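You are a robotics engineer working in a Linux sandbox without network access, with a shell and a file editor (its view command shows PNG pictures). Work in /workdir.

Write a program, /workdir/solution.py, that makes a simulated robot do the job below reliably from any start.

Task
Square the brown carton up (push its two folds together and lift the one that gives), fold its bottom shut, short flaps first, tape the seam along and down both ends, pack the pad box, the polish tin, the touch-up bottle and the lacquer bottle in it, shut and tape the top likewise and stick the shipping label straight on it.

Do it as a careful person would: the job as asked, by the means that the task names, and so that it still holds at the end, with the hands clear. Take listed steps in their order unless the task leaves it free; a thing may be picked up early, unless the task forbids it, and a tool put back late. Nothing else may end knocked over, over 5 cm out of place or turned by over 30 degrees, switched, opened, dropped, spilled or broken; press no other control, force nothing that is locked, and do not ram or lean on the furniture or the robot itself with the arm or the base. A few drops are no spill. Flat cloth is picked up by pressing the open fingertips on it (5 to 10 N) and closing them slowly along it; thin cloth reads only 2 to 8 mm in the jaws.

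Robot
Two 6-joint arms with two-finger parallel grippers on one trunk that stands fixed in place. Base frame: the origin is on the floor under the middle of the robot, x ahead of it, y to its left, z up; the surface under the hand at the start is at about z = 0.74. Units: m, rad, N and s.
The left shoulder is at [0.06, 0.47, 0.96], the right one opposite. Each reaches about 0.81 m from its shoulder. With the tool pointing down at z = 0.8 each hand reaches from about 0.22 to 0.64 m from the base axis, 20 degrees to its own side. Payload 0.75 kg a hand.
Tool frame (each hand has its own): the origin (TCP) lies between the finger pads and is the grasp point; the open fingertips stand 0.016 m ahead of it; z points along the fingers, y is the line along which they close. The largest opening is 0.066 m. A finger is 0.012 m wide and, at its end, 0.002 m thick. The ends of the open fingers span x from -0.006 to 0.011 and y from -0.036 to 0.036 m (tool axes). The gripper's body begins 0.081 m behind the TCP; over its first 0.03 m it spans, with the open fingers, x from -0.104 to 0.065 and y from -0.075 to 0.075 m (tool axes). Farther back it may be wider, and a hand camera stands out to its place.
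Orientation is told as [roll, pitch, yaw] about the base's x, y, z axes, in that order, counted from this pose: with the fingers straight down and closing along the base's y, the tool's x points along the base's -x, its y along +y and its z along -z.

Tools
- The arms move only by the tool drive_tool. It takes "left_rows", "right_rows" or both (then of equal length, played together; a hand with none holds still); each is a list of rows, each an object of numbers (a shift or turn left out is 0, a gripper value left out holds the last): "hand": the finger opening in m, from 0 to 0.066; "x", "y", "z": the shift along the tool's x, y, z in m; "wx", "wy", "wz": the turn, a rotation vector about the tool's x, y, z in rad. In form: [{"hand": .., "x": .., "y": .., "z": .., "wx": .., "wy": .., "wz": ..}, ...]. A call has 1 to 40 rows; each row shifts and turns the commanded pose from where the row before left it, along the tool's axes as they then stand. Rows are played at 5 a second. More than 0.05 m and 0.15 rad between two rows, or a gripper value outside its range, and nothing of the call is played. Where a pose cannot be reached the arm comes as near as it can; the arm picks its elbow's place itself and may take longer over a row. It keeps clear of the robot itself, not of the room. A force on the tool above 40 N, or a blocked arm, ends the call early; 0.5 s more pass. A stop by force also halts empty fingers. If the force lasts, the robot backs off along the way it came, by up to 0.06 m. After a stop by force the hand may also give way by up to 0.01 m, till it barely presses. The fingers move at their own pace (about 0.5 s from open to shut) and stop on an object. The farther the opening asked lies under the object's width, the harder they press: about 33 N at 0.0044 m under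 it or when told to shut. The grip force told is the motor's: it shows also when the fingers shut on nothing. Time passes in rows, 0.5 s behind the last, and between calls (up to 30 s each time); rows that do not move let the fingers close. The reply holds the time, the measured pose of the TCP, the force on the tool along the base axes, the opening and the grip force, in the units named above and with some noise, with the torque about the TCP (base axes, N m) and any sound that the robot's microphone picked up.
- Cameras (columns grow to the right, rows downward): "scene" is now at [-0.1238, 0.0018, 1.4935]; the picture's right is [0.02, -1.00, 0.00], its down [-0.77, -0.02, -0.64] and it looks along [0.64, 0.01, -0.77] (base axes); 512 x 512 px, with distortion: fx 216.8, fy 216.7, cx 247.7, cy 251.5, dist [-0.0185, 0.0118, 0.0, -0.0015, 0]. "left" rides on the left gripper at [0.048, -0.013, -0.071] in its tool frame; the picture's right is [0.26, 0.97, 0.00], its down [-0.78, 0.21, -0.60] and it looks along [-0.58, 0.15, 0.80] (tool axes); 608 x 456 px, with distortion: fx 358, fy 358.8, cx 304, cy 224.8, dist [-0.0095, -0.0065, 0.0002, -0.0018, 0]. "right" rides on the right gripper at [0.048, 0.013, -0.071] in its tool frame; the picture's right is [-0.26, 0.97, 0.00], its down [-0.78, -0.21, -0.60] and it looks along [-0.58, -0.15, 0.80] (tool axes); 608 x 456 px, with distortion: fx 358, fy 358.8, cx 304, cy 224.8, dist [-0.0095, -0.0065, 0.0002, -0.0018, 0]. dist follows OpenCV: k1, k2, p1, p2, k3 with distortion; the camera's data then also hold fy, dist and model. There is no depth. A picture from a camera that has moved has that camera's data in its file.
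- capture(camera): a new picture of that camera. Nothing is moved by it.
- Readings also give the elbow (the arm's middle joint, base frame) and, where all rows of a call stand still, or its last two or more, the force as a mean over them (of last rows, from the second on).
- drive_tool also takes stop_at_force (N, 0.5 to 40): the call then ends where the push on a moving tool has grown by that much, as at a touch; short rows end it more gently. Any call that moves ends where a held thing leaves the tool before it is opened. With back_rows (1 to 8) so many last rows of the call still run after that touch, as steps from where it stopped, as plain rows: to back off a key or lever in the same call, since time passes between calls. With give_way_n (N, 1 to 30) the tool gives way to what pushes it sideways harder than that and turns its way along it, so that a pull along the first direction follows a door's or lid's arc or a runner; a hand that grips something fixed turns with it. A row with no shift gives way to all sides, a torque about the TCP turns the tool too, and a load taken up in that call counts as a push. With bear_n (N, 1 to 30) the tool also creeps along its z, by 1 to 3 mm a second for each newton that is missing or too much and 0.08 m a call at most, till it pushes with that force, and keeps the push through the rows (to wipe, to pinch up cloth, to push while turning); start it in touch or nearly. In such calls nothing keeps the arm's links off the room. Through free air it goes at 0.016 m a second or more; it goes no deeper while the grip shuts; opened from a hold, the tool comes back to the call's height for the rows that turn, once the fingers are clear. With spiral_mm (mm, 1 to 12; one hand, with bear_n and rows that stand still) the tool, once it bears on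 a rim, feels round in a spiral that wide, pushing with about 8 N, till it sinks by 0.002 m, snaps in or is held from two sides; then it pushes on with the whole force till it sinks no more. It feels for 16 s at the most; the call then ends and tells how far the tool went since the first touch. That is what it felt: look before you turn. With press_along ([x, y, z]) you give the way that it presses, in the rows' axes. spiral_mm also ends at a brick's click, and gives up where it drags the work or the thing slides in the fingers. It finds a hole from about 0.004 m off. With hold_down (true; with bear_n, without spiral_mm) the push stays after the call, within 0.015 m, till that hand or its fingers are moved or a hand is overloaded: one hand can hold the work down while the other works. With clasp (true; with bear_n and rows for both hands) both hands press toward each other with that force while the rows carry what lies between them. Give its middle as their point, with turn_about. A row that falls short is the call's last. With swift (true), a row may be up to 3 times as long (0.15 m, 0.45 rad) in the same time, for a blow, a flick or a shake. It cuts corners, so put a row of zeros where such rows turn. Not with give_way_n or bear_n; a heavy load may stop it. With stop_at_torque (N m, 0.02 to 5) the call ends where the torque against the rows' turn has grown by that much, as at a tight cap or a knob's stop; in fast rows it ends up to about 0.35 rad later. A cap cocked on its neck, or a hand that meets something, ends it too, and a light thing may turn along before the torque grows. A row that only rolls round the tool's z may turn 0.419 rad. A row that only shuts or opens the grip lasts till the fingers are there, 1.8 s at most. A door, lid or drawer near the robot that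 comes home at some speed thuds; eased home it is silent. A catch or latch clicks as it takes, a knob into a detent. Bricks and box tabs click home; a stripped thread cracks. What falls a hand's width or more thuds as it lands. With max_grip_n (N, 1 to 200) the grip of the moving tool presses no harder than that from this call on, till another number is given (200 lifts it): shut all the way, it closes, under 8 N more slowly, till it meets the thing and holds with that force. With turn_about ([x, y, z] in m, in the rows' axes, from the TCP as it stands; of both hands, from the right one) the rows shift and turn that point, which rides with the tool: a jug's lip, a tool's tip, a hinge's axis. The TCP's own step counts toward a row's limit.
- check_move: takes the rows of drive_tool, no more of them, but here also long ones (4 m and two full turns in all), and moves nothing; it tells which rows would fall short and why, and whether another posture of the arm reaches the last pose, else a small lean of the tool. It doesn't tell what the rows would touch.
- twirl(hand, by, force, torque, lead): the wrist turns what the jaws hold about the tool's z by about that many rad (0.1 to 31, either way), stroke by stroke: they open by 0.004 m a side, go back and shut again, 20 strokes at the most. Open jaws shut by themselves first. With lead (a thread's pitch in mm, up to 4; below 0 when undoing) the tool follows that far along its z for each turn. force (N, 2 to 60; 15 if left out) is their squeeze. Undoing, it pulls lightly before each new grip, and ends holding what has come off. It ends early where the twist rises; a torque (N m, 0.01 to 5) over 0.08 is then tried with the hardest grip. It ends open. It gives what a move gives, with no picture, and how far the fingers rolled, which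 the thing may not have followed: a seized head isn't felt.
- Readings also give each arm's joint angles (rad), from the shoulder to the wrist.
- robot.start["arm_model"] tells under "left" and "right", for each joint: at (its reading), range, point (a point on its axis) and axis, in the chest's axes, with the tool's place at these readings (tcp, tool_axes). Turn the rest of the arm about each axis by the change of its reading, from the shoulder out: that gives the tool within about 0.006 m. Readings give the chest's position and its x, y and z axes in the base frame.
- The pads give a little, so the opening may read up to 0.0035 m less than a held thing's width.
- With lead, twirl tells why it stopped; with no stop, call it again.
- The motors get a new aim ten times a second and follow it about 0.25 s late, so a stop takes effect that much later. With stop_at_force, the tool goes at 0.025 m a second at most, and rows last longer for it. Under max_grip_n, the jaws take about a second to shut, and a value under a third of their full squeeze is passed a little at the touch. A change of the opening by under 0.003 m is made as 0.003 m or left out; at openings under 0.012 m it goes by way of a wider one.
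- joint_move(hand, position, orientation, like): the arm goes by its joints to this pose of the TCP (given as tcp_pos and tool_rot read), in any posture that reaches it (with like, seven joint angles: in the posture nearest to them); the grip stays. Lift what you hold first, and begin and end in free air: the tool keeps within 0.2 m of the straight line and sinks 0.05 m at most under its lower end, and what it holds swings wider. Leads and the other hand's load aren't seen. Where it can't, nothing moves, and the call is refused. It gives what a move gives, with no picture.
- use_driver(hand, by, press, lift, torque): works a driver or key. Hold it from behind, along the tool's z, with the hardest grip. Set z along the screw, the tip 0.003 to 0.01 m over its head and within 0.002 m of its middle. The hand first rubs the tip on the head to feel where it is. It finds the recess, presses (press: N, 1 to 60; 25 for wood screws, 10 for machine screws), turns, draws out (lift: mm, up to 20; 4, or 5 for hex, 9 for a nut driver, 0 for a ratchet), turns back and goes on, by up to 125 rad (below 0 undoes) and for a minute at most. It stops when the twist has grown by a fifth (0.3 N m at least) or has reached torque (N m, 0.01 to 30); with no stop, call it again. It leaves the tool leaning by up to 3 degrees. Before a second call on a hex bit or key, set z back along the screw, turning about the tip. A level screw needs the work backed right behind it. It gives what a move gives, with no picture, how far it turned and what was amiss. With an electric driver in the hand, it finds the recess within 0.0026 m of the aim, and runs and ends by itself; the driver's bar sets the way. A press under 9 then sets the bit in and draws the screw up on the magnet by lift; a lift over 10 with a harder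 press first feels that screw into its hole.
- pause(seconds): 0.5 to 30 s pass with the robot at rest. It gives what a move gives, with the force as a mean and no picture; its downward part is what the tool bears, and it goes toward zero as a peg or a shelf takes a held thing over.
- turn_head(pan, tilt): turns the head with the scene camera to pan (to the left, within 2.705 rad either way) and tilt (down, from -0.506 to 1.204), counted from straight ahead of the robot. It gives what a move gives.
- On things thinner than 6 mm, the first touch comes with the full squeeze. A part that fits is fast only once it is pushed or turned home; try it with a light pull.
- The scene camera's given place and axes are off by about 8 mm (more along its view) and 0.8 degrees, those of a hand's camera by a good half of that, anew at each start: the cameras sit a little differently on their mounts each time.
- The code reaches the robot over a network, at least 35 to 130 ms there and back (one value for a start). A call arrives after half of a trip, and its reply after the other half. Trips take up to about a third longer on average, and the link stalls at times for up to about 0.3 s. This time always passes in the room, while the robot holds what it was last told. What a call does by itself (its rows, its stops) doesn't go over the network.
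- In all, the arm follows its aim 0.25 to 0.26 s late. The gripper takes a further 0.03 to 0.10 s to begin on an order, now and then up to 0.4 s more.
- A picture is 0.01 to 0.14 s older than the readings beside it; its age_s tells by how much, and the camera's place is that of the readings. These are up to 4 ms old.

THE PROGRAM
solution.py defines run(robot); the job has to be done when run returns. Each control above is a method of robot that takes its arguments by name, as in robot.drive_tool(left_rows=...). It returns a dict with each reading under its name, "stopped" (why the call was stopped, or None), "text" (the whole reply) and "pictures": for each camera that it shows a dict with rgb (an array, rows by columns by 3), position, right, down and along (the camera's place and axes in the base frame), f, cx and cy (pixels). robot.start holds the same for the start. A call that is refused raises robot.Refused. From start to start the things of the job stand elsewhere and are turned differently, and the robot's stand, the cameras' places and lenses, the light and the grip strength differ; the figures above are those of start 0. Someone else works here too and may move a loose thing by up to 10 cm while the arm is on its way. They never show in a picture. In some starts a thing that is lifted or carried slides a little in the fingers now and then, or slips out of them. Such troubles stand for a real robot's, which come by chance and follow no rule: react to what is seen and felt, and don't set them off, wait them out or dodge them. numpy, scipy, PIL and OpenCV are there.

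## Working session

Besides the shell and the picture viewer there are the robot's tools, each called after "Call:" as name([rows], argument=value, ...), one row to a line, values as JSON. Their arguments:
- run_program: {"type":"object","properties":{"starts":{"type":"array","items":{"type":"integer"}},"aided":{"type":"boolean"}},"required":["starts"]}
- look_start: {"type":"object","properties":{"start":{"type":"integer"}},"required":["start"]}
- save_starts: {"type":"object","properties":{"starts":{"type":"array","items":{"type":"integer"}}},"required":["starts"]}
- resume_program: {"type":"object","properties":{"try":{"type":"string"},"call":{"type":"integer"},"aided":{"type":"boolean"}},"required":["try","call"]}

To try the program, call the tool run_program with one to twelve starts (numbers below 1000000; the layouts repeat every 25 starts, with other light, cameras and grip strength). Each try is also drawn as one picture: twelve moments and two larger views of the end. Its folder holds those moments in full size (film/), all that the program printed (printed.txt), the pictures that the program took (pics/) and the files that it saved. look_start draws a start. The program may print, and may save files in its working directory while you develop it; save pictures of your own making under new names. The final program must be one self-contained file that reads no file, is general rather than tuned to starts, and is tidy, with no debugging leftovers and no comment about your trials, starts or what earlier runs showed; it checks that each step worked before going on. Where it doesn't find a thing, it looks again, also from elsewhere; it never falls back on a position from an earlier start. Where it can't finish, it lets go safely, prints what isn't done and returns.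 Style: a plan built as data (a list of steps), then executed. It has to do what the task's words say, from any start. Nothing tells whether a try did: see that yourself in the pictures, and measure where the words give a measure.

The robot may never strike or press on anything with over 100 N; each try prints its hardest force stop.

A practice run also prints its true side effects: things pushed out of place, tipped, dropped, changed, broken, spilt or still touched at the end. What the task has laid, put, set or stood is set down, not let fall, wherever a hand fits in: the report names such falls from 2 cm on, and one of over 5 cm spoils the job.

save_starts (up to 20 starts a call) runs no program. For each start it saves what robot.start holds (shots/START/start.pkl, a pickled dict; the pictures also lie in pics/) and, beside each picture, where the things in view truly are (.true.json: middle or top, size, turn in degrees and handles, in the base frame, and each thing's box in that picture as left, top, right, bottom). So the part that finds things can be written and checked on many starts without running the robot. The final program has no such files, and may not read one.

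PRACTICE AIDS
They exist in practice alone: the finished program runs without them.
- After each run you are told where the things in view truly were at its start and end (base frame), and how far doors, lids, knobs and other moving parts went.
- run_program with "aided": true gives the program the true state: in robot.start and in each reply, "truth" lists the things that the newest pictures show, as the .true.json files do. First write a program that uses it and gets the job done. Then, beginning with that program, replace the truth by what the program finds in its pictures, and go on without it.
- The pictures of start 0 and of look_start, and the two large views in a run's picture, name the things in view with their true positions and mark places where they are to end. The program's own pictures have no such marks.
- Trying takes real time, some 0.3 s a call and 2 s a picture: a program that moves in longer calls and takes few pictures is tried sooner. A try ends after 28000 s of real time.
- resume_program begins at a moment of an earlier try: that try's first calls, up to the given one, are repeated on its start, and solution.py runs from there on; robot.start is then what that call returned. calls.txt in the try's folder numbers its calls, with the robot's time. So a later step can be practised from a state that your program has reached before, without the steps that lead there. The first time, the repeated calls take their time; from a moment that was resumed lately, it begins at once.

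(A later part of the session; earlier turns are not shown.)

Call:
run_program(starts=[1])

```text
start 1: the program ran to its end; ended at 14 s after 14 calls; force stops 0; side effects: none; picture: runs/004_start1/film.png
truly, at the start (base frame, m): brown carton middle [0.363, 0.145, 0.742], turned -90.0 degrees; pad box middle [0.604, 0.056, 0.754], turned 46.0 degrees; brown carton inside top [0.318, 0.145, 0.813], turned -90.0 degrees; polish tin middle [0.437, -0.235, 0.753], turned 12.0 degrees; touch-up bottle middle [0.598, -0.302, 0.777], turned -30.0 degrees; lacquer bottle middle [0.612, -0.198, 0.777], turned -174.0 degrees; shipping label middle [0.576, 0.24, 0.815], turned -90.0 degrees; brown carton back wall middle [0.363, 0.005, 0.751], turned to 178.0 degrees (shut 90.0, open 0.0); brown carton back bottom flap middle [0.277, 0.005, 0.751], turned to 0.0 degrees (shut 90.0, open 0.0); brown carton left bottom flap middle [0.28, 0.175, 0.748], turned to 0.0 degrees (shut 90.0, open 0.0); brown carton back top flap middle [0.449, 0.005, 0.751], turned to 0.0 degrees (shut 90.0, open 0.0); brown carton left wall middle [0.363, 0.175, 0.748], turned to 2.0 degrees (shut 90.0, open 0.0); brown carton front bottom flap middle [0.277, 0.145, 0.742], turned to 0.0 degrees (shut 90.0, open 0.0); brown carton left top flap middle [0.445, 0.175, 0.748], turned to 0.0 degrees (shut 90.0, open 0.0); brown carton front top flap middle [0.449, 0.145, 0.742], turned to 0.0 degrees (shut 90.0, open 0.0); red tape gun middle [0.406, 0.384, 0.769], turned 2.0 degrees
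truly, at the end (base frame, m): pad box middle [0.604, 0.056, 0.754], turned 46.0 degrees; brown carton inside top [0.318, 0.145, 0.813], turned -90.0 degrees; polish tin middle [0.437, -0.235, 0.753], turned 12.0 degrees; touch-up bottle middle [0.598, -0.302, 0.777], turned -30.0 degrees; lacquer bottle middle [0.612, -0.198, 0.777], turned -174.0 degrees; shipping label middle [0.576, 0.24, 0.815], turned -90.0 degrees; label feeder middle [0.614, 0.24, 0.777], turned -90.0 degrees; carton leaflet middle [0.817, 0.06, 0.873], turned -90.0 degrees; brown carton left top flap middle [0.445, 0.175, 0.748], turned to 0.0 degrees (shut 90.0, open 0.0); brown carton back top flap middle [0.449, 0.005, 0.751], turned to 0.0 degrees (shut 90.0, open 0.0); brown carton right top flap middle [0.445, -0.025, 0.744], turned to -0.0 degrees (shut 90.0, open 0.0); brown carton left wall middle [0.363, 0.175, 0.748], turned to 2.0 degrees (shut 90.0, open 0.0); brown carton back wall middle [0.363, 0.005, 0.751], turned to 178.0 degrees (shut 90.0, open 0.0); red tape gun middle [0.406, 0.384, 0.769], turned 2.0 degrees; brown carton right wall middle [0.363, -0.025, 0.744], turned to 2.0 degrees (shut 90.0, open 0.0); brown carton left bottom flap middle [0.28, 0.175, 0.748], turned to 0.0 degrees (shut 90.0, open 0.0)
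truly, parts that move: brown carton back wall turns from 90 (shut) to 0 (open) degrees: 178 at the start, 178 to 178 on the way, 178 at the end; brown carton back bottom flap turns from 90 (shut) to 0 (open) degrees: 0 at the start, 0 to 0 on the way, 0 at the end; brown carton left bottom flap turns from 90 (shut) to 0 (open) degrees: 0 at the start, 0 to 0 on the way, 0 at the end; brown carton back top flap turns from 90 (shut) to 0 (open) degrees: 0 at the start, 0 to 0 on the way, 0 at the end; brown carton left wall turns from 90 (shut) to 0 (open) degrees: 2 at the start, 2 to 2 on the way, 2 at the end; brown carton front bottom flap turns from 90 (shut) to 0 (open) degrees: 0 at the start, 0 to 0 on the way, 0 at the end; brown carton left top flap turns from 90 (shut) to 0 (open) degrees: 0 at the start, 0 to 0 on the way, 0 at the end; brown carton front top flap turns from 90 (shut) to 0 (open) degrees: 0 at the start, 0 to 0 on the way, 0 at the end
/workdir/runs/004_start1 ['.link', 'solution.py', 'printed.txt', 'pics']
['Refused', 'start']
[0.3, -0.35, 1.05] t=2.0 right [0.2979, -0.3495, 1.0529] [0.4 0.  0. ] F [7.7, 4.4, 2.6] o 0.066 q [0.464, -0.305, 0.0, 1.915, 0.007, 1.531, 0.463] None []
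 t=2.8 right [0.2974, -0.3498, 1.0524] [0.4 0.1 0.1] F [8.9, 4.6, 3.4] o 0.066 q [0.464, -0.307, 0.0, 1.918, 0.007, 1.531, 0.461] None []
 t=3.7 right [0.2974, -0.3496, 1.0522] [0.4 0.1 0.1] F [8.2, 4.7, 3.8] o 0.066 q [0.464, -0.307, 0.0, 1.918, 0.007, 1.531, 0.461] None []
 t=4.5 right [0.2972, -0.3497, 1.0521] [0.4 0.1 0.1] F [7.9, 4.4, 2.3] o 0.066 q [0.464, -0.307, 0.0, 1.918, 0.007, 1.531, 0.461] None []
[0.25, 0.35, 1.05] t=6.1 left [0.2527, 0.3468, 1.0516] [-0.1 -0.1  0.1] F [5.5, -4.5, 2.8] o 0.066 q [0.567, -0.433, 0.0, 2.023, 0.002, 1.548, 0.569] None []
[0.37, 0.36, 0.9] t=7.9 left [0.365, 0.361, 0.9009] [0.1 0.4 0.1] F [-6.5, 2.6, 0.5] o 0.066 q [0.342, 0.035, 0.0, 2.087, 0.002, 1.028, 0.342] None []
[0.55, 0.24, 0.9] t=10.3 left [0.5434, 0.2482, 0.8986] [-0.3 19.1 -0.1] F [-11.2, 4.3, 0.7] o 0.066 q [0.382, 1.117, 0.0, 0.288, 0.143, 2.042, 0.426] None []
[0.58, 0.1, 0.96] t=12.8 left [0.5774, 0.0974, 0.9515] [  0.8 -44.   -0.6] F [4.6, -5.1, 0.5] o 0.066 q [0.78, 0.695, 0.0, 1.068, -0.677, 0.906, 1.073] None []
[0.62, 0.14, 0.92] t=14.0 left [0.6236, 0.142, 0.9326] [ -1.3 -46.2   1.6] F [0.8, -1.3, 5.1] o 0.066 q [0.663, 0.717, 0.0, 1.11, -0.698, 0.756, 1.063] None []
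{'position': array([0.5384, 0.1283, 0.947 ]), 'right': array([-0.1857,  0.9617, -0.2015]), 'down': array([0.1068, 0.2236, 0.9689]), 'along': array([ 0.9767,  0.1584, -0.1442]), 'f': 358.0, 'cx': 304.0, 'cy': 224.8, 'fy': 358.8, 'dist': array([-0.0095, -0.0065,  0.0002, -0.0018,  0.    ]), 'model': 'radial', 'age_s': 0.017, 'rgb': (456, 608, 3)}
taken dict_keys(['stopped', 'text', 'taken', 'pictures'])
```

```bash
cd /workdir; ls runs/004_start1/pics; python3 - <<'E'
import cv2,numpy as np,glob
f=sorted(glob.glob('runs/004_start1/pics/*left.png'))[1:]
ims=[cv2.imread(x) for x in f]
cv2.imwrite('/tmp/m.png',np.vstack([np.hstack([cv2.rotate(i,cv2.ROTATE_180) for i in ims[:2]]),np.hstack([cv2.rotate(i,cv2.ROTATE_180) if 0 else i for i in ims[2:4]])]))
E
```

```text
000_left.json
000_left.png
000_right.json
000_right.png
000_scene.json
000_scene.png
007_scene.json
007_scene.png
009_left.json
009_left.png
011_left.json
011_left.png
014_left.json
014_left.png
016_left.json
016_left.png
```

View /tmp/m.png

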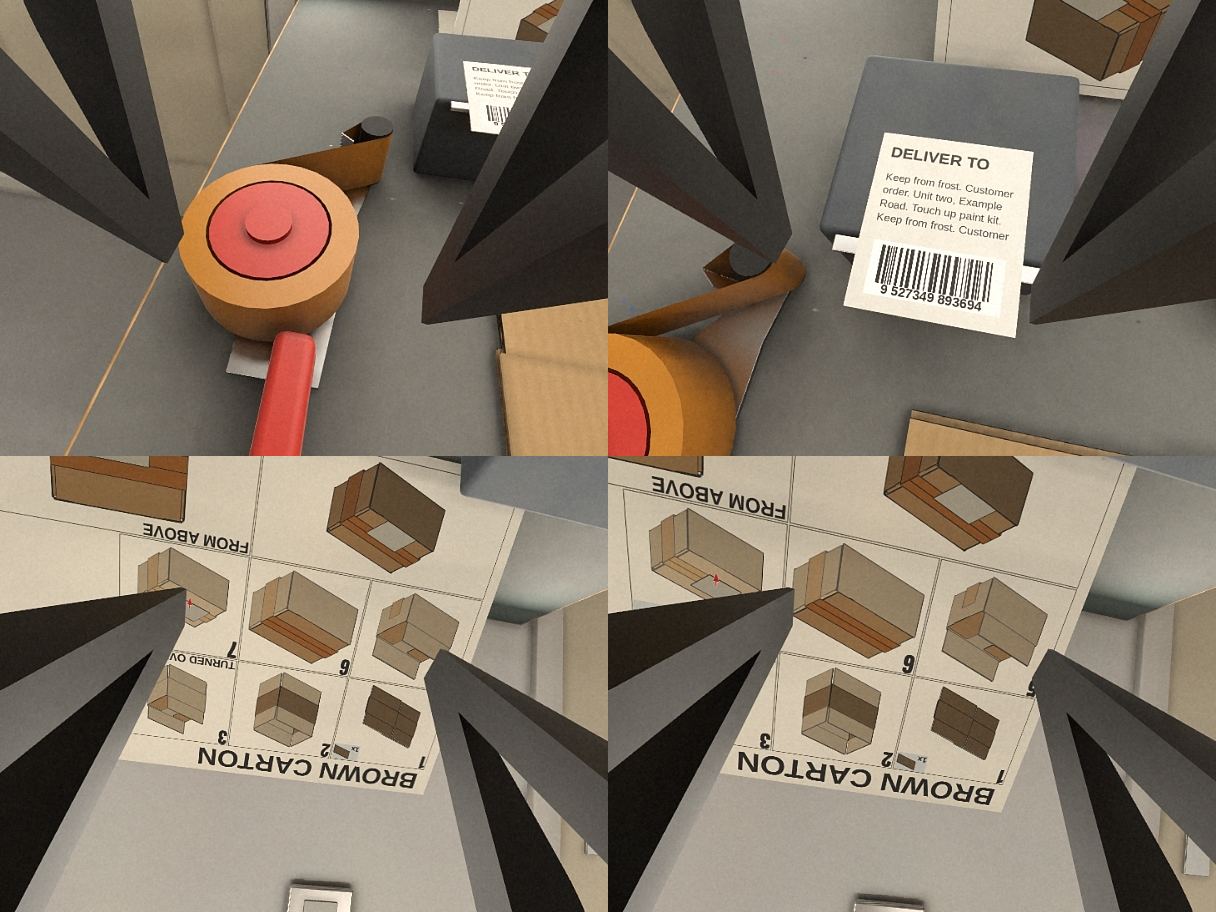

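View /workdir/runs/004_start1/film.png

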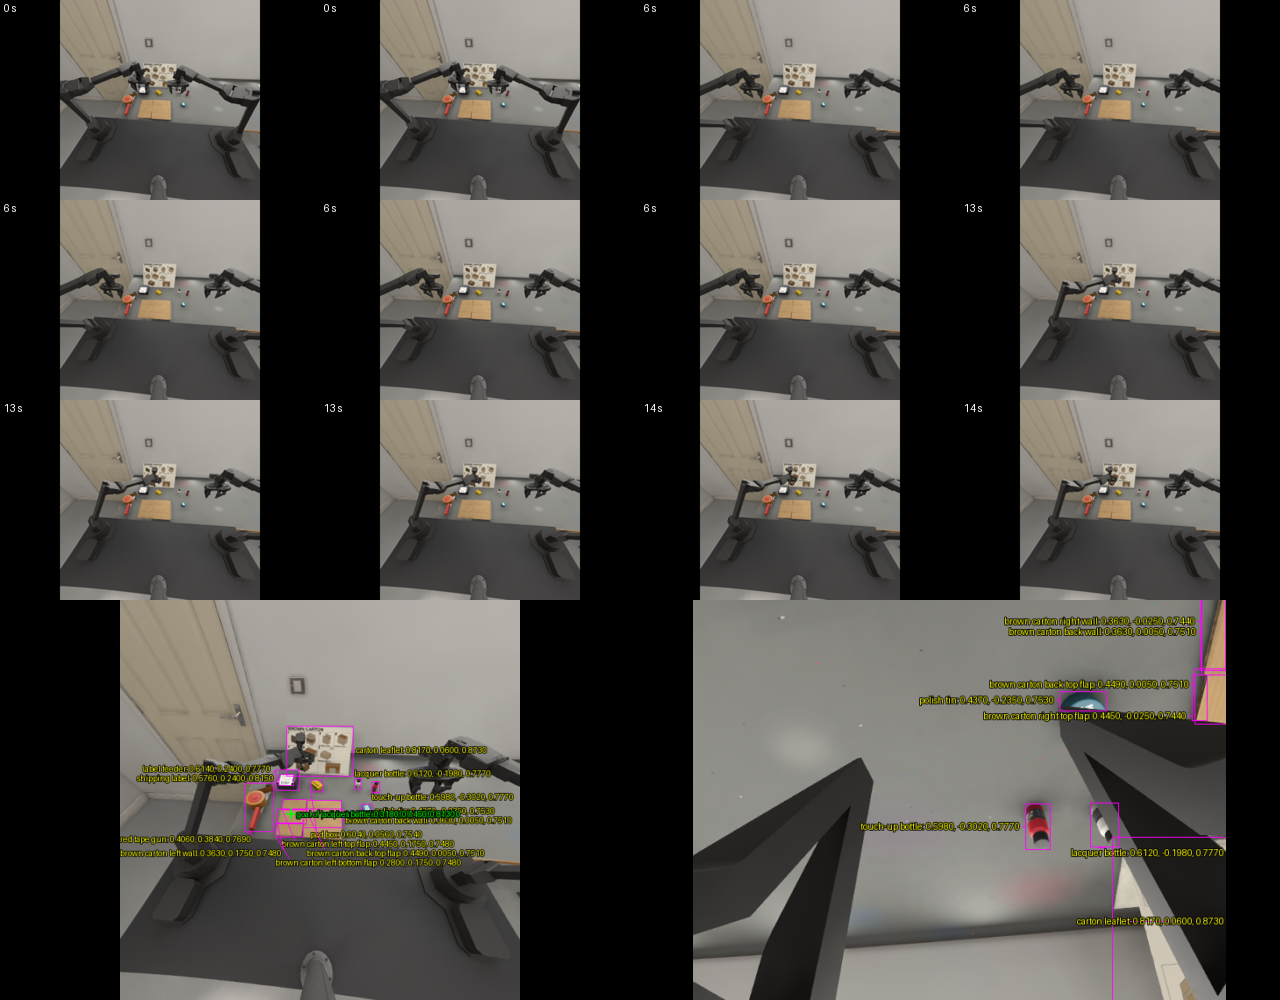

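```bash
cd /workdir; cat > dev/kin.py <<'E'
import numpy as np, cv2, pickle, math, time
from scipy.spatial.transform import Rotation as Rot
R0=np.diag([-1.,1.,-1.])
A=np.array
def Rx(a): c,s=np.cos(a),np.sin(a); return A([[1,0,0],[0,c,-s],[0,s,c]])
def Ry(a): c,s=np.cos(a),np.sin(a); return A([[c,0,s],[0,1,0],[-s,0,c]])
def Rz(a): c,s=np.cos(a),np.sin(a); return A([[c,-s,0],[s,c,0],[0,0,1]])
def rv2R(v): return Rot.from_rotvec(v).as_matrix()
def R2rv(R): return Rot.from_matrix(R).as_rotvec()
def unit(v): v=A(v,float); return v/np.linalg.norm(v)
def rpy2R(r): return Rot.from_euler('xyz',r).as_matrix()@R0
def R2rpy(R): return Rot.from_matrix(R@R0).as_euler('xyz')
def D(r=0,p=0,y=0): return rpy2R(np.radians([r,p,y]))
def frame_zy(z,y):
    z=unit(z); y=unit(A(y,float)-z*np.dot(y,z)); return np.c_[np.cross(y,z),y,z]
def frame_zx(z,x):
    z=unit(z); x=unit(A(x,float)-z*np.dot(x,z)); return np.c_[x,np.cross(z,x),z]
SH={'left':A([0.06,0.47,0.96]),'right':A([0.06,-0.47,0.96])}
SG={'left':-1.,'right':1.}
L1=math.hypot(0.3,0.06); A1=math.atan2(0.06,0.3); L2=0.3; L3=0.1997
QLO=A([-3.054,-1.815,0.035,-3.054,-1.8326,-3.054]); QHI=A([3.054,1.2217,3.1067,3.054,2.199,3.054])
def fk(h,q,full=False):
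    s=SG[h]; Ra=Rz(s*q[0]); e=SH[h]+Ra@Ry(q[1]+A1)@A([0,0,L1]); Rf=Ra@Ry(q[1]+q[2]); w=e+Rf[:,2]*L2
    R=Rf@Rz(s*q[3])@Ry(q[4])@Rz(s*q[5]); p=w+R[:,2]*L3
    return (p,R,e,w) if full else (p,R)
def ik(h,p,R,flip=False):
    s=SG[h]; w=A(p)-R[:,2]*L3-SH[h]; az=math.atan2(w[1],w[0]); r=math.hypot(w[0],w[1]); d=np.linalg.norm(w)
    c=(d*d-L1*L1-L2*L2)/(2*L1*L2)
    if abs(c)>1: return None
    b=math.acos(c); a=math.atan2(r,w[2])-math.atan2(L2*math.sin(b),L1+L2*c)
    q1=a-A1; q2=b+A1
    M=(Rz(az)@Ry(q1+q2)).T@R
    q4=math.acos(np.clip(M[2,2],-1,1)); q3=math.atan2(M[1,2],M[0,2]); q5=math.atan2(M[2,1],-M[2,0])
    if flip:
        q4=-q4; q3=q3-math.copysign(math.pi,q3); q5=q5-math.copysign(math.pi,q5)
    return A([s*az,q1,q2,s*q3,q4,s*q5])
def margin(q): return -1 if q is None else float(min((q-QLO).min(),(QHI-q).min()))
def q6(rep,h): q=rep[h+'_joint angles']; return A(q[:2]+q[3:])
CAMP={'left':A([0.048,-0.013,-0.071]),'right':A([0.048,0.013,-0.071])}
def camR(h):
    s=-SG[h]; return frame_zx([-0.58,0.15*s,0.80],[0.26*s,0.97,0])
def pose(rep,h): return A(rep[h+'_tcp_pos']),rpy2R(rep[h+'_tool_rot'])
def look_pose(h,target,direction,dist,xhint):
    """tool pose whose camera looks at target along direction"""
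    Rc=frame_zy(direction,xhint); R=Rc@camR(h).T
    return A(target)-unit(direction)*dist-R@CAMP[h],R
E
cat > dev/mot0.py <<'E'
class Bot:
    def __init__(s,robot):
        s.r=robot; s.rep=robot.start; s.cmd={h:pose(s.rep,h) for h in('left','right')}; s.n=0; s.log=[]
    def rows(s,h,way,step,ang):
        p,R=s.cmd[h]; out=[]
        for w in way:
            p1,R1=A(w[0],float),w[1]; hand=w[2] if len(w)>2 else None
            rv=R2rv(R.T@R1); n=max(1,int(np.ceil(max(np.linalg.norm(p1-p)/step,np.linalg.norm(rv)/ang)-1e-9)))
            for i in range(1,n+1): out.append((p+(p1-p)*i/n,R@rv2R(rv*i/n),hand))
            p,R=p1,R1
        return out
    def play(s,tr,**k):
        n=max(len(v) for v in tr.values())
        for i in range(0,n,40):
            args={}
            for h,v in tr.items():
                v=v+[(v[-1][0],v[-1][1],None)]*(n-len(v)); p,R=s.cmd[h]; rows=[]
                for p1,R1,hand in v[i:i+40]:
                    d=R.T@(p1-p); w=R2rv(R.T@R1)
                    r=dict(zip(('x','y','z','wx','wy','wz'),map(float,np.r_[d,w])))
                    if hand is not None: r['hand']=float(hand)
                    rows.append(r); p,R=p1,R1
                args[h+'_rows']=rows; s.cmd[h]=(p,R)
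            s.rep=s.r.drive_tool(**args,**k); s.n+=1
            if s.rep['stopped']:
                print('STOP',s.rep['stopped'])
                for h in tr: s.cmd[h]=pose(s.rep,h)
                break
        return s.rep
    def go(s,h,*way,step=0.04,ang=0.13,say=True,**k):
        s.play({h:s.rows(h,way,step,ang)},**k)
        if say: s.show(h)
    def go2(s,l,r,step=0.04,ang=0.13,say=True,**k):
        s.play({'left':s.rows('left',l,step,ang),'right':s.rows('right',r,step,ang)},**k)
        if say: s.show('left'); s.show('right')
    def jm(s,h,p,R,flip=False):
        q=ik(h,p,R,flip)
        s.rep=s.r.joint_move(hand=h,position=[float(x) for x in p],orientation=[float(x) for x in R2rpy(R)],like=[float(x) for x in np.r_[q[:2],0,q[2:]]]); s.n+=1
        s.cmd[h]=(A(p,float),R); s.show(h)
    def show(s,h,tag=''):
        p,R=pose(s.rep,h); c,Rc=s.cmd[h]
        print(tag,'#%d'%s.n,h[0],np.round(p,3),'e',np.round((p-c)*1000,1),np.round(np.degrees(R2rv(R@Rc.T)),1),'F',s.rep[h+'_ft_force'],'o',s.rep[h+'_opening'])
    def cap(s,c,tag=''):
        r=s.r.capture(camera=c); s.n+=1; pic=r['pictures'][c]
        s.log.append(dict(cam=c,tag=tag,pic=pic,rep={k:v for k,v in s.rep.items() if k not in('pictures','text')},truth=r.get('truth')))
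        pickle.dump(s.log[-1],open('cap%03d.pkl'%(len(s.log)-1),'wb'))
        return pic
E
cat > /tmp/t.py <<'E'
exec(open('dev/kin.py').read())
d=pickle.load(open('shots/0/start.pkl','rb'))
for h in SH:
    q=q6(d,h); p,R=fk(h,q); print(p,d[h+'_tcp_pos'],R2rpy(R),ik(h,p,R)-q)
    pic=d['pictures'][h]; p,R=pose(d,h); print(R.T@(pic['position']-p), R.T@np.c_[pic['right'],pic['down'],pic['along']], camR(h))
def best(h,t,dr,dist):
    o=[]
    for a in np.radians(np.arange(0,360,15)):
        e1=unit(np.cross(dr,[0.01,0.02,1])); e2=np.cross(unit(dr),e1)
        p,R=look_pose(h,t,dr,dist,e1*np.cos(a)+e2*np.sin(a)); q=ik(h,p,R)
        if margin(q)>0.05: o.append((abs(q[3])+0.3*abs(q[5]),np.round(p,3),np.round(np.degrees(R2rpy(R))),np.round(q,2)))
    o.sort(key=lambda x:x[0]); return o[:1]
for dr in [(0,0,-1),(0,-1,-1),(0,1,-1),(1,0,-1),(-1,0,-1),(1,-1,-0.5),(1,1,-0.5)]:
    print(dr,best('left',[0.53,0.36,0.77],dr,0.16),best('right',[0.53,0.36,0.77],dr,0.16))
E
python3 /tmp/t.py
```

```text
[0.26208369 0.12255125 1.07723058] [0.262, 0.123, 1.0777] [ 0.01415009  0.00830545 -0.00394124] [ 0.00000000e+00  3.88578059e-16 -8.88178420e-16  4.64906543e-18
  4.44089210e-16  0.00000000e+00]
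[ 0.04786844 -0.01240556 -0.07074726] [[ 2.57532980e-01 -7.75629869e-01 -5.76189833e-01]
 [ 9.66279943e-01  2.06728309e-01  1.53517485e-01]
 [ 1.29877912e-04 -5.96308379e-01  8.02814167e-01]] [[ 0.25584117 -0.773159   -0.58031926]
 [ 0.96670959  0.2072385   0.15008257]
 [ 0.0042268  -0.5993975   0.80044036]]
[ 0.33512295 -0.10869101  0.99710903] [0.3348, -0.1092, 0.9966] [-0.01300428  0.01000476  0.00493495] [ 1.11022302e-16  2.22044605e-16 -4.44089210e-16  2.40047863e-18
  2.22044605e-16  1.11022302e-16]
[ 0.04805881  0.01336184 -0.07011685] [[-2.53246512e-01 -7.76668044e-01 -5.76852264e-01]
 [ 9.67433196e-01 -2.03513882e-01 -1.50682274e-01]
 [-4.75438404e-04 -5.96105812e-01  8.02859769e-01]] [[-0.25584117 -0.773159   -0.58031926]
 [ 0.96670959 -0.2072385  -0.15008257]
 [-0.0042268  -0.5993975   0.80044036]]
(0, 0, -1) [(np.float64(0.15950956872122518), array([0.527, 0.36 , 0.843]), array([-11.,  35., -15.]), array([0.17, 1.13, 0.53, 0.16, 2.1 , 0.01]))] []
(0, -1, -1) [(np.float64(0.645382587132789), array([0.529, 0.414, 0.82 ]), array([-20.,  -9., -80.]), array([ 0.03,  0.79,  1.2 ,  0.21,  1.46, -1.44]))] []
(0, 1, -1) [(np.float64(0.4197013444380457), array([0.528, 0.307, 0.821]), array([29.,  9., 42.]), array([ 0.37,  1.14,  0.56, -0.1 ,  1.97,  1.05]))] []
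(1, 0, -1) [(np.float64(0.056535907693840044), array([0.476, 0.361, 0.82 ]), array([  1.,  -8., -14.]), array([ 0.27,  0.41,  1.87, -0.04,  0.73,  0.06]))] []
(-1, 0, -1) [(np.float64(0.9844325525550318), array([0.584, 0.36 , 0.82 ]), array([ -7.,  -9., 176.]), array([ 0.24,  0.95,  0.85, -0.09,  1.52, -2.97]))] []
(1, -1, -0.5) [(np.float64(1.5216242119273107), array([0.479, 0.408, 0.792]), array([-41., -29., -19.]), array([-0.22,  0.63,  1.88,  1.07,  1.03, -1.51]))] []
(1, 1, -0.5) [(np.float64(1.0250273296913637), array([0.479, 0.313, 0.794]), array([57.,  2., -8.]), array([ 0.68,  0.94,  1.29, -0.78,  1.58,  0.8 ]))] []
```

```bash
cd /workdir; cat > dev/exp.py <<'E'
def best(h,t,dr,dist,qprev=None):
    o=[]
    for a in np.radians(np.arange(0,360,10)):
        e1=unit(np.cross(dr,[0.01,0.02,1])); e2=np.cross(unit(dr),e1)
        p,R=look_pose(h,t,dr,dist,e1*np.cos(a)+e2*np.sin(a)); q=ik(h,p,R)
        if margin(q)>0.05: o.append((abs(q[3])+0.3*abs(q[5]),p,R))
    o.sort(key=lambda x:x[0]); return o[0][1:] if o else None
def run(robot):
    b=Bot(robot)
    b.go('right',([0.3,-0.35,1.05],D()))
    def view(h,t,dr,dist,tag):
        w=best(h,t,dr,dist)
        if w is None: print('no',tag); return
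        p,R=w
        if p[2]<0.83: print('low',tag,p); 
        c=b.cmd[h]
        b.go(h,(c[0]+[0,0,0.06],c[1]),(p+[0,0,0.06],R),(p,R),(p,R)); b.cap(h,tag)
    G=[0.52,0.36,0.77]
    view('left',G,(0.1,0,-1),0.155,'g top')
    view('left',[0.45,0.38,0.77],(0.1,0,-1),0.24,'g top far')
    view('left',G,(0,-1,-1),0.18,'g from left')
    view('left',G,(0,1,-1),0.18,'g from right')
    view('left',[0.46,0.36,0.77],(0,1,-0.8),0.22,'g from right far')
    view('left',[0.33,0.36,0.77],(0,1,-0.8),0.2,'handle from right')
    view('left',[0.33,0.36,0.77],(0.1,0,-1),0.18,'handle top')
    view('left',G,(-0.7,-0.3,-1),0.18,'g from front')
    view('left',G,(-1,0.6,-0.9),0.19,'g from front right')
    view('left',[0.27,0.2,0.745],(-0.3,0,-1),0.2,'carton corner')
    view('left',[0.363,0.24,0.745],(0,-1,-0.7),0.15,'carton left fold')
    b.go('left',([0.3,0.3,1.0],D()))
    view('right',[0.363,-0.09,0.745],(0,1,-0.7),0.15,'carton right fold')
    b.go('right',([0.3,-0.3,1.0],D()))
    view('right',[0.8,0.05,0.87],(1,0.2,-0.4),0.3,'leaflet')
    b.go('right',(b.cmd['right'][0],b.cmd['right'][1],0.0),(b.cmd['right'][0],b.cmd['right'][1]),b.cmd['right'],b.cmd['right']); b.cap('right','closed')
E
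cat dev/kin.py dev/mot0.py dev/exp.py > solution.py
```

```text
(no output)
```

Call:
run_program(starts=[1])

```text
start 1: the program ran to its end; ended at 54 s after 29 calls; force stops 0; side effects: none; picture: runs/005_start1/film.png
truly, at the start (base frame, m): brown carton middle [0.363, 0.145, 0.742], turned -90.0 degrees; pad box middle [0.604, 0.056, 0.754], turned 46.0 degrees; brown carton inside top [0.318, 0.145, 0.813], turned -90.0 degrees; polish tin middle [0.437, -0.235, 0.753], turned 12.0 degrees; touch-up bottle middle [0.598, -0.302, 0.777], turned -30.0 degrees; lacquer bottle middle [0.612, -0.198, 0.777], turned -174.0 degrees; shipping label middle [0.576, 0.24, 0.815], turned -90.0 degrees; brown carton back wall middle [0.363, 0.005, 0.751], turned to 178.0 degrees (shut 90.0, open 0.0); brown carton back bottom flap middle [0.277, 0.005, 0.751], turned to 0.0 degrees (shut 90.0, open 0.0); brown carton left bottom flap middle [0.28, 0.175, 0.748], turned to 0.0 degrees (shut 90.0, open 0.0); brown carton back top flap middle [0.449, 0.005, 0.751], turned to 0.0 degrees (shut 90.0, open 0.0); brown carton left wall middle [0.363, 0.175, 0.748], turned to 2.0 degrees (shut 90.0, open 0.0); brown carton front bottom flap middle [0.277, 0.145, 0.742], turned to 0.0 degrees (shut 90.0, open 0.0); brown carton left top flap middle [0.445, 0.175, 0.748], turned to 0.0 degrees (shut 90.0, open 0.0); brown carton front top flap middle [0.449, 0.145, 0.742], turned to 0.0 degrees (shut 90.0, open 0.0); red tape gun middle [0.406, 0.384, 0.769], turned 2.0 degrees
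truly, at the end (base frame, m): pad box middle [0.604, 0.056, 0.754], turned 46.0 degrees; brown carton inside top [0.318, 0.145, 0.813], turned -90.0 degrees; polish tin middle [0.437, -0.235, 0.753], turned 12.0 degrees; touch-up bottle middle [0.598, -0.302, 0.777], turned -30.0 degrees; lacquer bottle middle [0.612, -0.198, 0.777], turned -174.0 degrees; shipping label middle [0.576, 0.24, 0.815], turned -90.0 degrees; red tape gun middle [0.406, 0.384, 0.769], turned 2.0 degrees; brown carton back top flap middle [0.449, 0.005, 0.751], turned to 0.0 degrees (shut 90.0, open 0.0); brown carton left wall middle [0.363, 0.175, 0.748], turned to 2.0 degrees (shut 90.0, open 0.0); carton leaflet middle [0.817, 0.06, 0.873], turned -90.0 degrees; brown carton left top flap middle [0.445, 0.175, 0.748], turned to 0.0 degrees (shut 90.0, open 0.0); brown carton left bottom flap middle [0.28, 0.175, 0.748], turned to 0.0 degrees (shut 90.0, open 0.0); brown carton front top flap middle [0.449, 0.145, 0.742], turned to 0.0 degrees (shut 90.0, open 0.0); brown carton front bottom flap middle [0.277, 0.145, 0.742], turned to 0.0 degrees (shut 90.0, open 0.0); label feeder middle [0.614, 0.24, 0.777], turned -90.0 degrees; brown carton back wall middle [0.363, 0.005, 0.751], turned to 178.0 degrees (shut 90.0, open 0.0)
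truly, parts that move: brown carton back wall turns from 90 (shut) to 0 (open) degrees: 178 at the start, 178 to 178 on the way, 178 at the end; brown carton back bottom flap turns from 90 (shut) to 0 (open) degrees: 0 at the start, 0 to 0 on the way, 0 at the end; brown carton left bottom flap turns from 90 (shut) to 0 (open) degrees: 0 at the start, 0 to 0 on the way, 0 at the end; brown carton back top flap turns from 90 (shut) to 0 (open) degrees: 0 at the start, 0 to 0 on the way, 0 at the end; brown carton left wall turns from 90 (shut) to 0 (open) degrees: 2 at the start, 2 to 2 on the way, 2 at the end; brown carton front bottom flap turns from 90 (shut) to 0 (open) degrees: 0 at the start, 0 to 0 on the way, 0 at the end; brown carton left top flap turns from 90 (shut) to 0 (open) degrees: 0 at the start, 0 to 0 on the way, 0 at the end; brown carton front top flap turns from 90 (shut) to 0 (open) degrees: 0 at the start, 0 to 0 on the way, 0 at the end
 #1 r [ 0.298 -0.35   1.053] e [-2.1  0.5  2.9] [0.4 0.  0. ] F [7.7, 4.4, 2.6] o 0.066
 #2 l [0.515 0.358 0.84 ] e [ 4.1 -2.5  2. ] [-0.6 -0.1 -0. ] F [0.8, -1.1, 4.4] o 0.066
 #4 l [0.434 0.378 0.925] e [ 2.2 -3.4  2.7] [-0.6 -0.2 -0.2] F [1.0, -0.2, 4.8] o 0.066
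 #6 l [0.523 0.425 0.839] e [ 4.8 -2.5  5. ] [-0.6 -0.3  0.1] F [2.2, -0.3, 3.7] o 0.066
 #8 l [0.52  0.29  0.844] e [ 2.1 -2.9  9.5] [-0.8 -0.2 -0.2] F [-1.3, 0.2, 11.8] o 0.0648
 #10 l [0.482 0.267 0.897] e [24.7 11.3 44.4] [-3.1 -5.7  5.3] F [10.2, -5.4, -0.2] o 0.066
 #12 l [0.48  0.268 0.901] e [152.3  -3.9  59.5] [ -2.4 -28.1  24.6] F [22.7, -12.6, -3.4] o 0.066
 #14 l [0.421 0.349 0.917] e [102.4 -12.5  54. ] [ -3.  -29.1  24.8] F [-5.1, 1.9, 2.7] o 0.066
 #16 l [0.625 0.474 1.008] e [ 50.5  91.2 165.9] [ -3.3 -28.3  25.1] F [-12.7, 0.4, -2.1] o 0.066
no g from front right
 #18 l [0.477 0.198 0.923] e [175.4  -5.   69.5] [ -2.9 -28.8  24.8] F [-18.4, 13.1, -2.9] o 0.066
low carton left fold [0.36165035 0.29332406 0.77931362]
 #20 l [0.52  0.307 0.871] e [158.8  13.8  91.6] [ -3.2 -28.7  24.5] F [-10.0, 1.1, 2.5] o 0.066
 #22 l [0.369 0.279 1.025] e [ 68.7 -21.3  25.2] [ -2.2 -28.5  24.6] F [2.7, -0.4, -5.7] o 0.066
low carton right fold [ 0.36485877 -0.14311955  0.77960577]
 #23 r [ 0.366 -0.141  0.786] e [0.7 1.9 6.7] [ 0.5 -0.5  0. ] F [1.7, 2.0, 4.5] o 0.066
 #25 r [ 0.298 -0.301  0.994] e [-2.2 -1.4 -5.6] [-0.   0.7  0.4] F [1.0, 0.4, -6.3] o 0.066
 #26 r [ 0.586 -0.007  1.01 ] e [-18.3 -19.4  64.8] [-1.6  2.2 -0.1] F [-5.1, -4.6, 0.8] o 0.066
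 #28 r [ 0.586 -0.007  1.01 ] e [-18.1 -19.5  64.3] [-1.7  2.2 -0.2] F [-2.8, -1.9, 1.2] o 0.0
```

```bash
cd /workdir; cat > dev/mont.py <<'E'
import sys,pickle,glob,cv2,numpy as np
run=glob.glob('/workdir/runs/%03d_*'%int(sys.argv[1]))[0]
sc=float(sys.argv[2]); cols=int(sys.argv[3])
fs=sorted(glob.glob(run+'/cap*.pkl'))
idx=[int(a) for a in sys.argv[4:]] or range(len(fs))
ims=[]
for i in idx:
    d=pickle.load(open(fs[i],'rb')); im=np.ascontiguousarray(d['pic']['rgb'][:,:,::-1])
    if d['cam']!='scene': im=cv2.rotate(im,cv2.ROTATE_180)
    else: im=cv2.resize(im[130:358,96:400],(608,456),interpolation=cv2.INTER_CUBIC)
    im=cv2.resize(im,None,fx=sc,fy=sc,interpolation=cv2.INTER_AREA if sc<1 else cv2.INTER_CUBIC)
    cv2.putText(im,'%d %s %s'%(i,d['cam'][0],d['tag']),(4,14),0,0.45,(0,255,255),1); ims.append(im)
while len(ims)%cols: ims.append(ims[0]*0)
cv2.imwrite('/tmp/m.png',np.vstack([np.hstack(ims[i:i+cols]) for i in range(0,len(ims),cols)]))
E
python3 dev/mont.py 5 0.8 3 0 1 2 3 4 6 10 11 12
```

```text
(no output)
```

View /tmp/m.png

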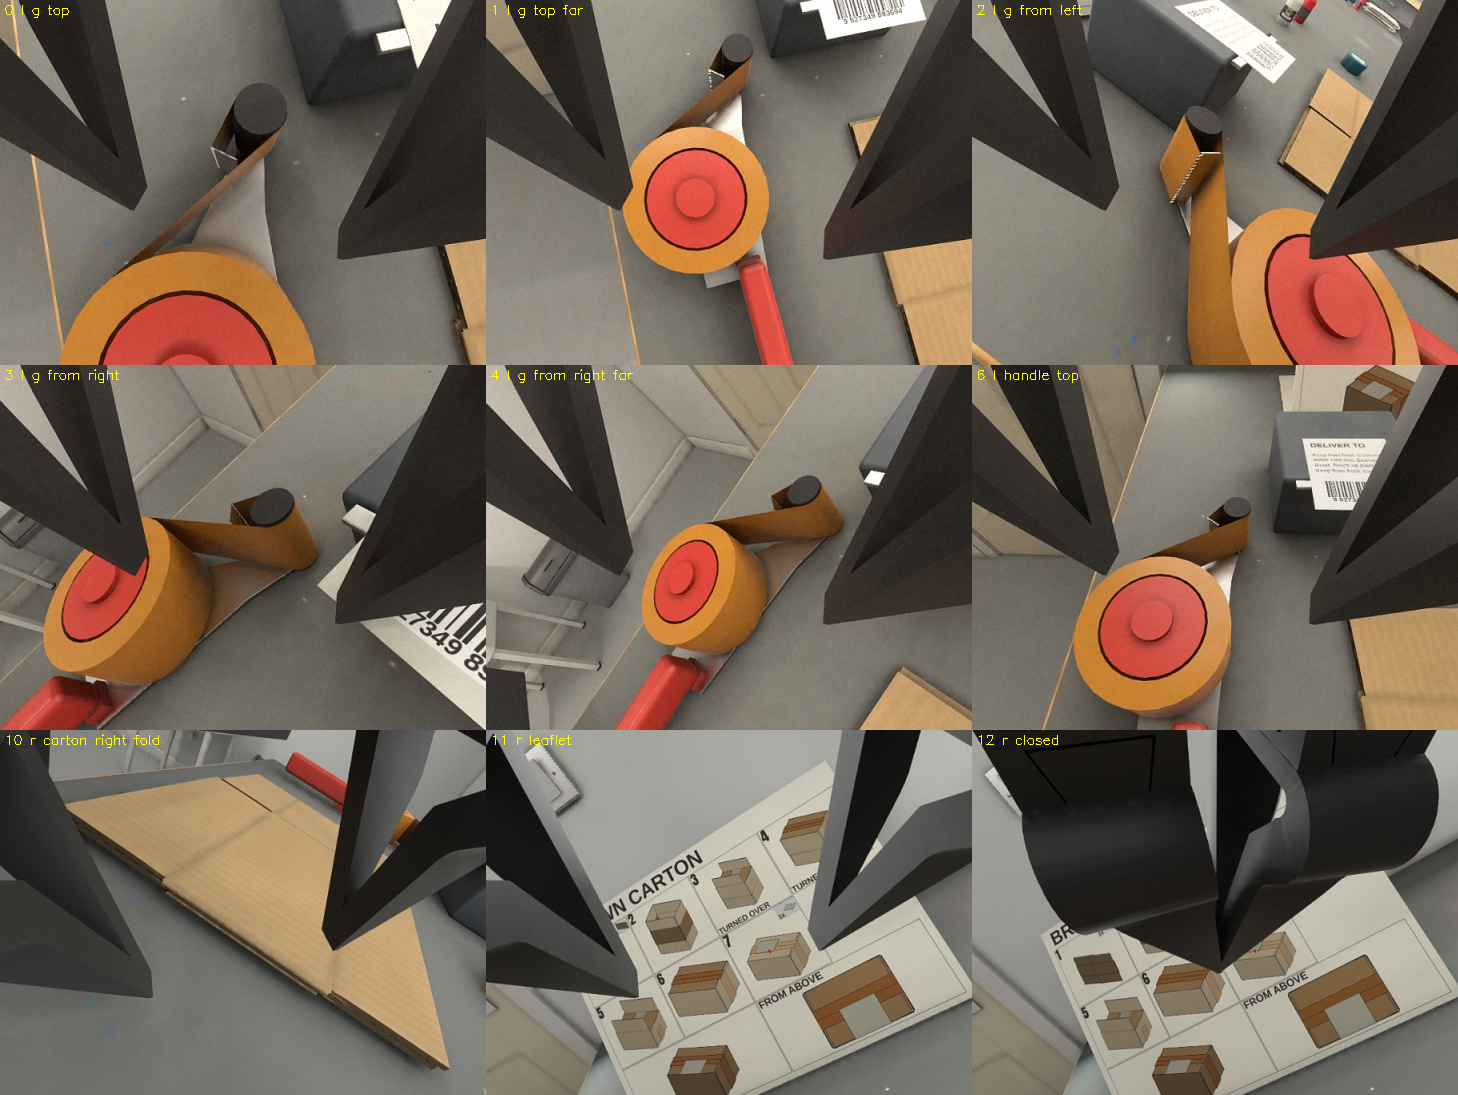

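```bash
cd /workdir; python3 - <<'E'
s=open('dev/mot0.py').read()
s=s.replace("""            if s.rep['stopped']:""","""            s.extra()
            if s.rep['stopped']:""")
s=s.replace("""    def show(""","""    def extra(s):
        for l in s.rep['text'].split('\\n'):
            if not l.startswith(('left_','right_','time:','chest ','head pan','left joints allow','right joints allow')): print('   >',l[:300])
    def show(""")
open('dev/mot0.py','w').write(s)
E
cat > dev/exp.py <<'E'
def best(h,t,dr,dist,qprev=None):
    o=[]
    for a in np.radians(np.arange(0,360,10)):
        e1=unit(np.cross(dr,[0.01,0.02,1])); e2=np.cross(unit(dr),e1)
        p,R=look_pose(h,t,dr,dist,e1*np.cos(a)+e2*np.sin(a)); q=ik(h,p,R)
        if margin(q)>0.05: o.append((abs(q[3])+0.3*abs(q[5]),p,R))
    o.sort(key=lambda x:x[0]); return o[0][1:] if o else None
def run(robot):
    b=Bot(robot)
    b.go('right',([0.3,-0.35,1.05],D()))
    b.go('left',([0.36,0.12,0.95],D()))
    w=best('right',[0.36,0.12,1.03],(0,1,0),0.33); b.go('right',w,w); b.cap('right','left hand from -y')
    b.go('left',([0.36,0.12,0.95],D(0,0,-90)),([0.36,0.12,0.95],D(0,0,-90))); b.cap('right','yaw -90')
    b.go('left',([0.36,0.12,0.95],D(0,0,-90),0),*[([0.36,0.12,0.95],D(0,0,-90))]*3); b.cap('right','yaw -90 closed')
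    b.go('left',([0.36,0.12,0.95],D(0,0,0))); b.cap('right','closed')
    b.go('left',([0.36,0.25,1.0],D(0,0,0),0.066))
    b.go('right',([0.3,-0.25,1.05],D()))
    w=best('right',[0.2,0.0,0.76],(-0.1,1,-0.6),0.3); b.go('right',w,w); b.cap('right','plate')
    for z in (0.9,0.85,0.8):
        rows=[dict(x=0.,y=0.,z=0.)]
        p,R=b.cmd['right']
        for x in (0.25,0.2,0.15):
            d=R.T@(A([x,-0.1,z])-p); w=R2rv(R.T@D())
            r=robot.check_move(right_rows=[dict(zip(('x','y','z','wx','wy','wz'),map(float,np.r_[d,w])))]); print(x,z,r['text'][:300], [k for k in r])
    b.go('right',([0.3,-0.25,0.9],D()),([0.3,-0.25,0.79],D(),0.0))
    for i in range(8):
        b.go('right',([0.3,-0.25,0.765-0.005*i],D()))
    b.go('right',([0.3,-0.25,0.9],D()))
    b.cap('scene')
E
cat dev/kin.py dev/mot0.py dev/exp.py > solution.py
```

```text
(no output)
```

Call:
run_program(starts=[1])

```text
start 1: the program ran to its end; ended at 41 s after 34 calls; force stops 3, the hardest at 66 N; side effects: none; picture: runs/006_start1/film.png
truly, at the start (base frame, m): brown carton middle [0.363, 0.145, 0.742], turned -90.0 degrees; pad box middle [0.604, 0.056, 0.754], turned 46.0 degrees; brown carton inside top [0.318, 0.145, 0.813], turned -90.0 degrees; polish tin middle [0.437, -0.235, 0.753], turned 12.0 degrees; touch-up bottle middle [0.598, -0.302, 0.777], turned -30.0 degrees; lacquer bottle middle [0.612, -0.198, 0.777], turned -174.0 degrees; shipping label middle [0.576, 0.24, 0.815], turned -90.0 degrees; brown carton back wall middle [0.363, 0.005, 0.751], turned to 178.0 degrees (shut 90.0, open 0.0); brown carton back bottom flap middle [0.277, 0.005, 0.751], turned to 0.0 degrees (shut 90.0, open 0.0); brown carton left bottom flap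 middle [0.28, 0.175, 0.748], turned to 0.0 degrees (shut 90.0, open 0.0); brown carton back top flap middle [0.449, 0.005, 0.751], turned to 0.0 degrees (shut 90.0, open 0.0); brown carton left wall middle [0.363, 0.175, 0.748], turned to 2.0 degrees (shut 90.0, open 0.0); brown carton front bottom flap middle [0.277, 0.145, 0.742], turned to 0.0 degrees (shut 90.0, open 0.0); brown carton left top flap middle [0.445, 0.175, 0.748], turned to 0.0 degrees (shut 90.0, open 0.0); brown carton front top flap middle [0.449, 0.145, 0.742], turned to 0.0 degrees (shut 90.0, open 0.0); red tape gun middle [0.406, 0.384, 0.769], turned 2.0 degrees
truly, at the end (base frame, m): brown carton middle [0.363, 0.145, 0.742], turned -90.0 degrees; pad box middle [0.604, 0.056, 0.754], turned 46.0 degrees; brown carton inside top [0.318, 0.145, 0.813], turned -90.0 degrees; polish tin middle [0.437, -0.235, 0.753], turned 12.0 degrees; touch-up bottle middle [0.598, -0.302, 0.777], turned -30.0 degrees; lacquer bottle middle [0.612, -0.198, 0.777], turned -174.0 degrees; shipping label middle [0.576, 0.24, 0.815], turned -90.0 degrees; brown carton left wall middle [0.363, 0.175, 0.748], turned to 2.0 degrees (shut 90.0, open 0.0); brown carton left bottom flap middle [0.28, 0.175, 0.748], turned to 0.0 degrees (shut 90.0, open 0.0); brown carton right bottom flap middle [0.281, -0.025, 0.744], turned to -0.0 degrees (shut 90.0, open 0.0); brown carton left top flap middle [0.445, 0.175, 0.748], turned to 0.0 degrees (shut 90.0, open 0.0); red tape gun middle [0.406, 0.384, 0.769], turned 2.0 degrees; brown carton right wall middle [0.363, -0.025, 0.744], turned to 2.0 degrees (shut 90.0, open 0.0); brown carton front bottom flap middle [0.277, 0.145, 0.742], turned to 0.0 degrees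 (shut 90.0, open 0.0); brown carton front top flap middle [0.449, 0.145, 0.742], turned to 0.0 degrees (shut 90.0, open 0.0); brown carton back bottom flap middle [0.277, 0.005, 0.751], turned to 0.0 degrees (shut 90.0, open 0.0)
truly, parts that move: brown carton back wall turns from 90 (shut) to 0 (open) degrees: 178 at the start, 178 to 178 on the way, 178 at the end; brown carton back bottom flap turns from 90 (shut) to 0 (open) degrees: 0 at the start, 0 to 0 on the way, 0 at the end; brown carton left bottom flap turns from 90 (shut) to 0 (open) degrees: 0 at the start, 0 to 0 on the way, 0 at the end; brown carton back top flap turns from 90 (shut) to 0 (open) degrees: 0 at the start, 0 to 0 on the way, 0 at the end; brown carton left wall turns from 90 (shut) to 0 (open) degrees: 2 at the start, 2 to 2 on the way, 2 at the end; brown carton front bottom flap turns from 90 (shut) to 0 (open) degrees: 0 at the start, 0 to 0 on the way, 0 at the end; brown carton left top flap turns from 90 (shut) to 0 (open) degrees: 0 at the start, 0 to 0 on the way, 0 at the end; brown carton front top flap turns from 90 (shut) to 0 (open) degrees: 0 at the start, 0 to 0 on the way, 0 at the end
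s']
0.2 0.8 right hand would fall short: row 1 (row 1: the arm would meet the robot's body; short by 0.075 m and 1.606 rad; another posture of the arm reaches the last pose) ['stopped', 'text', 'right hand would fall short', 'pictures']
0.15 0.8 right hand would fall short: row 1 (row 1: the arm would meet the robot's body; short by 0.101 m and 1.833 rad; no clear posture reaches the last pose from here) ['stopped', 'text', 'right hand would fall short', 'pictures']
 #15 r [ 0.302 -0.249  0.794] e [1.9 1.4 4.3] [ 0.9 -0.5  0. ] F [1.7, 1.8, 4.1] o 0.0
 #16 r [ 0.303 -0.248  0.77 ] e [2.8 2.4 4.8] [ 0.9 -0.5  0. ] F [0.9, 0.9, 4.0] o 0.0
 #17 r [ 0.302 -0.247  0.764] e [2.3 2.9 4. ] [ 0.8 -0.5  0. ] F [1.0, 0.8, 4.2] o 0.0
 #18 r [ 0.302 -0.248  0.758] e [1.8 2.1 3.1] [ 0.7 -0.3  0. ] F [-1.0, -1.0, 4.6] o 0.0
 #19 r [ 0.302 -0.248  0.757] e [2.  2.2 6.8] [ 0.7 -0.4  0. ] F [-3.0, -4.7, 15.0] o 0.0
 #20 r [ 0.302 -0.248  0.757] e [ 2.2  2.1 11.7] [ 0.8 -0.4  0. ] F [-8.4, -9.1, 34.6] o 0.0
   > stops so far: 1, the hardest at 66 N
   > stopped in row 1 (right hand): the force on the tool passed its limit at 66 N (the readings are from after the stop); the commanded pose is now the measured one
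STOP stopped in row 1 (right hand): the force on the tool passed its limit at 66 N (the readings are from after the stop); the commanded pose is now the measured one
 #21 r [ 0.302 -0.248  0.757] e [0. 0. 0.] [0. 0. 0.] F [-3.6, -4.2, 4.7] o 0.0
   > stops so far: 2, the hardest at 66 N
   > stopped in row 1 (right hand): the force on the tool passed its limit at 50 N (the readings are from after the stop); the commanded pose is now the measured one
STOP stopped in row 1 (right hand): the force on the tool passed its limit at 50 N (the readings are from after the stop); the commanded pose is now the measured one
 #22 r [ 0.302 -0.248  0.757] e [0. 0. 0.] [0. 0. 0.] F [-1.6, -2.6, 4.4] o 0.0
   > stops so far: 3, the hardest at 66 N
   > stopped in row 1 (right hand): the force on the tool passed its limit at 51 N (the readings are from after the stop); the commanded pose is now the measured one
STOP stopped in row 1 (right hand): the force on the tool passed its limit at 51 N (the readings are from after the stop); the commanded pose is now the measured one
 #23 r [ 0.302 -0.248  0.757] e [0. 0. 0.] [0. 0. 0.] F [-3.1, -1.6, 3.9] o 0.0
   > stops so far: 3, the hardest at 66 N
 #24 r [ 0.297 -0.252  0.892] e [-2.9 -2.4 -7.8] [-0.3  0.8  0.2] F [-0.8, 0.3, -8.1] o 0.0
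```

```bash
cd /workdir; python3 dev/mont.py 6 0.8 3
```

```text
(no output)
```

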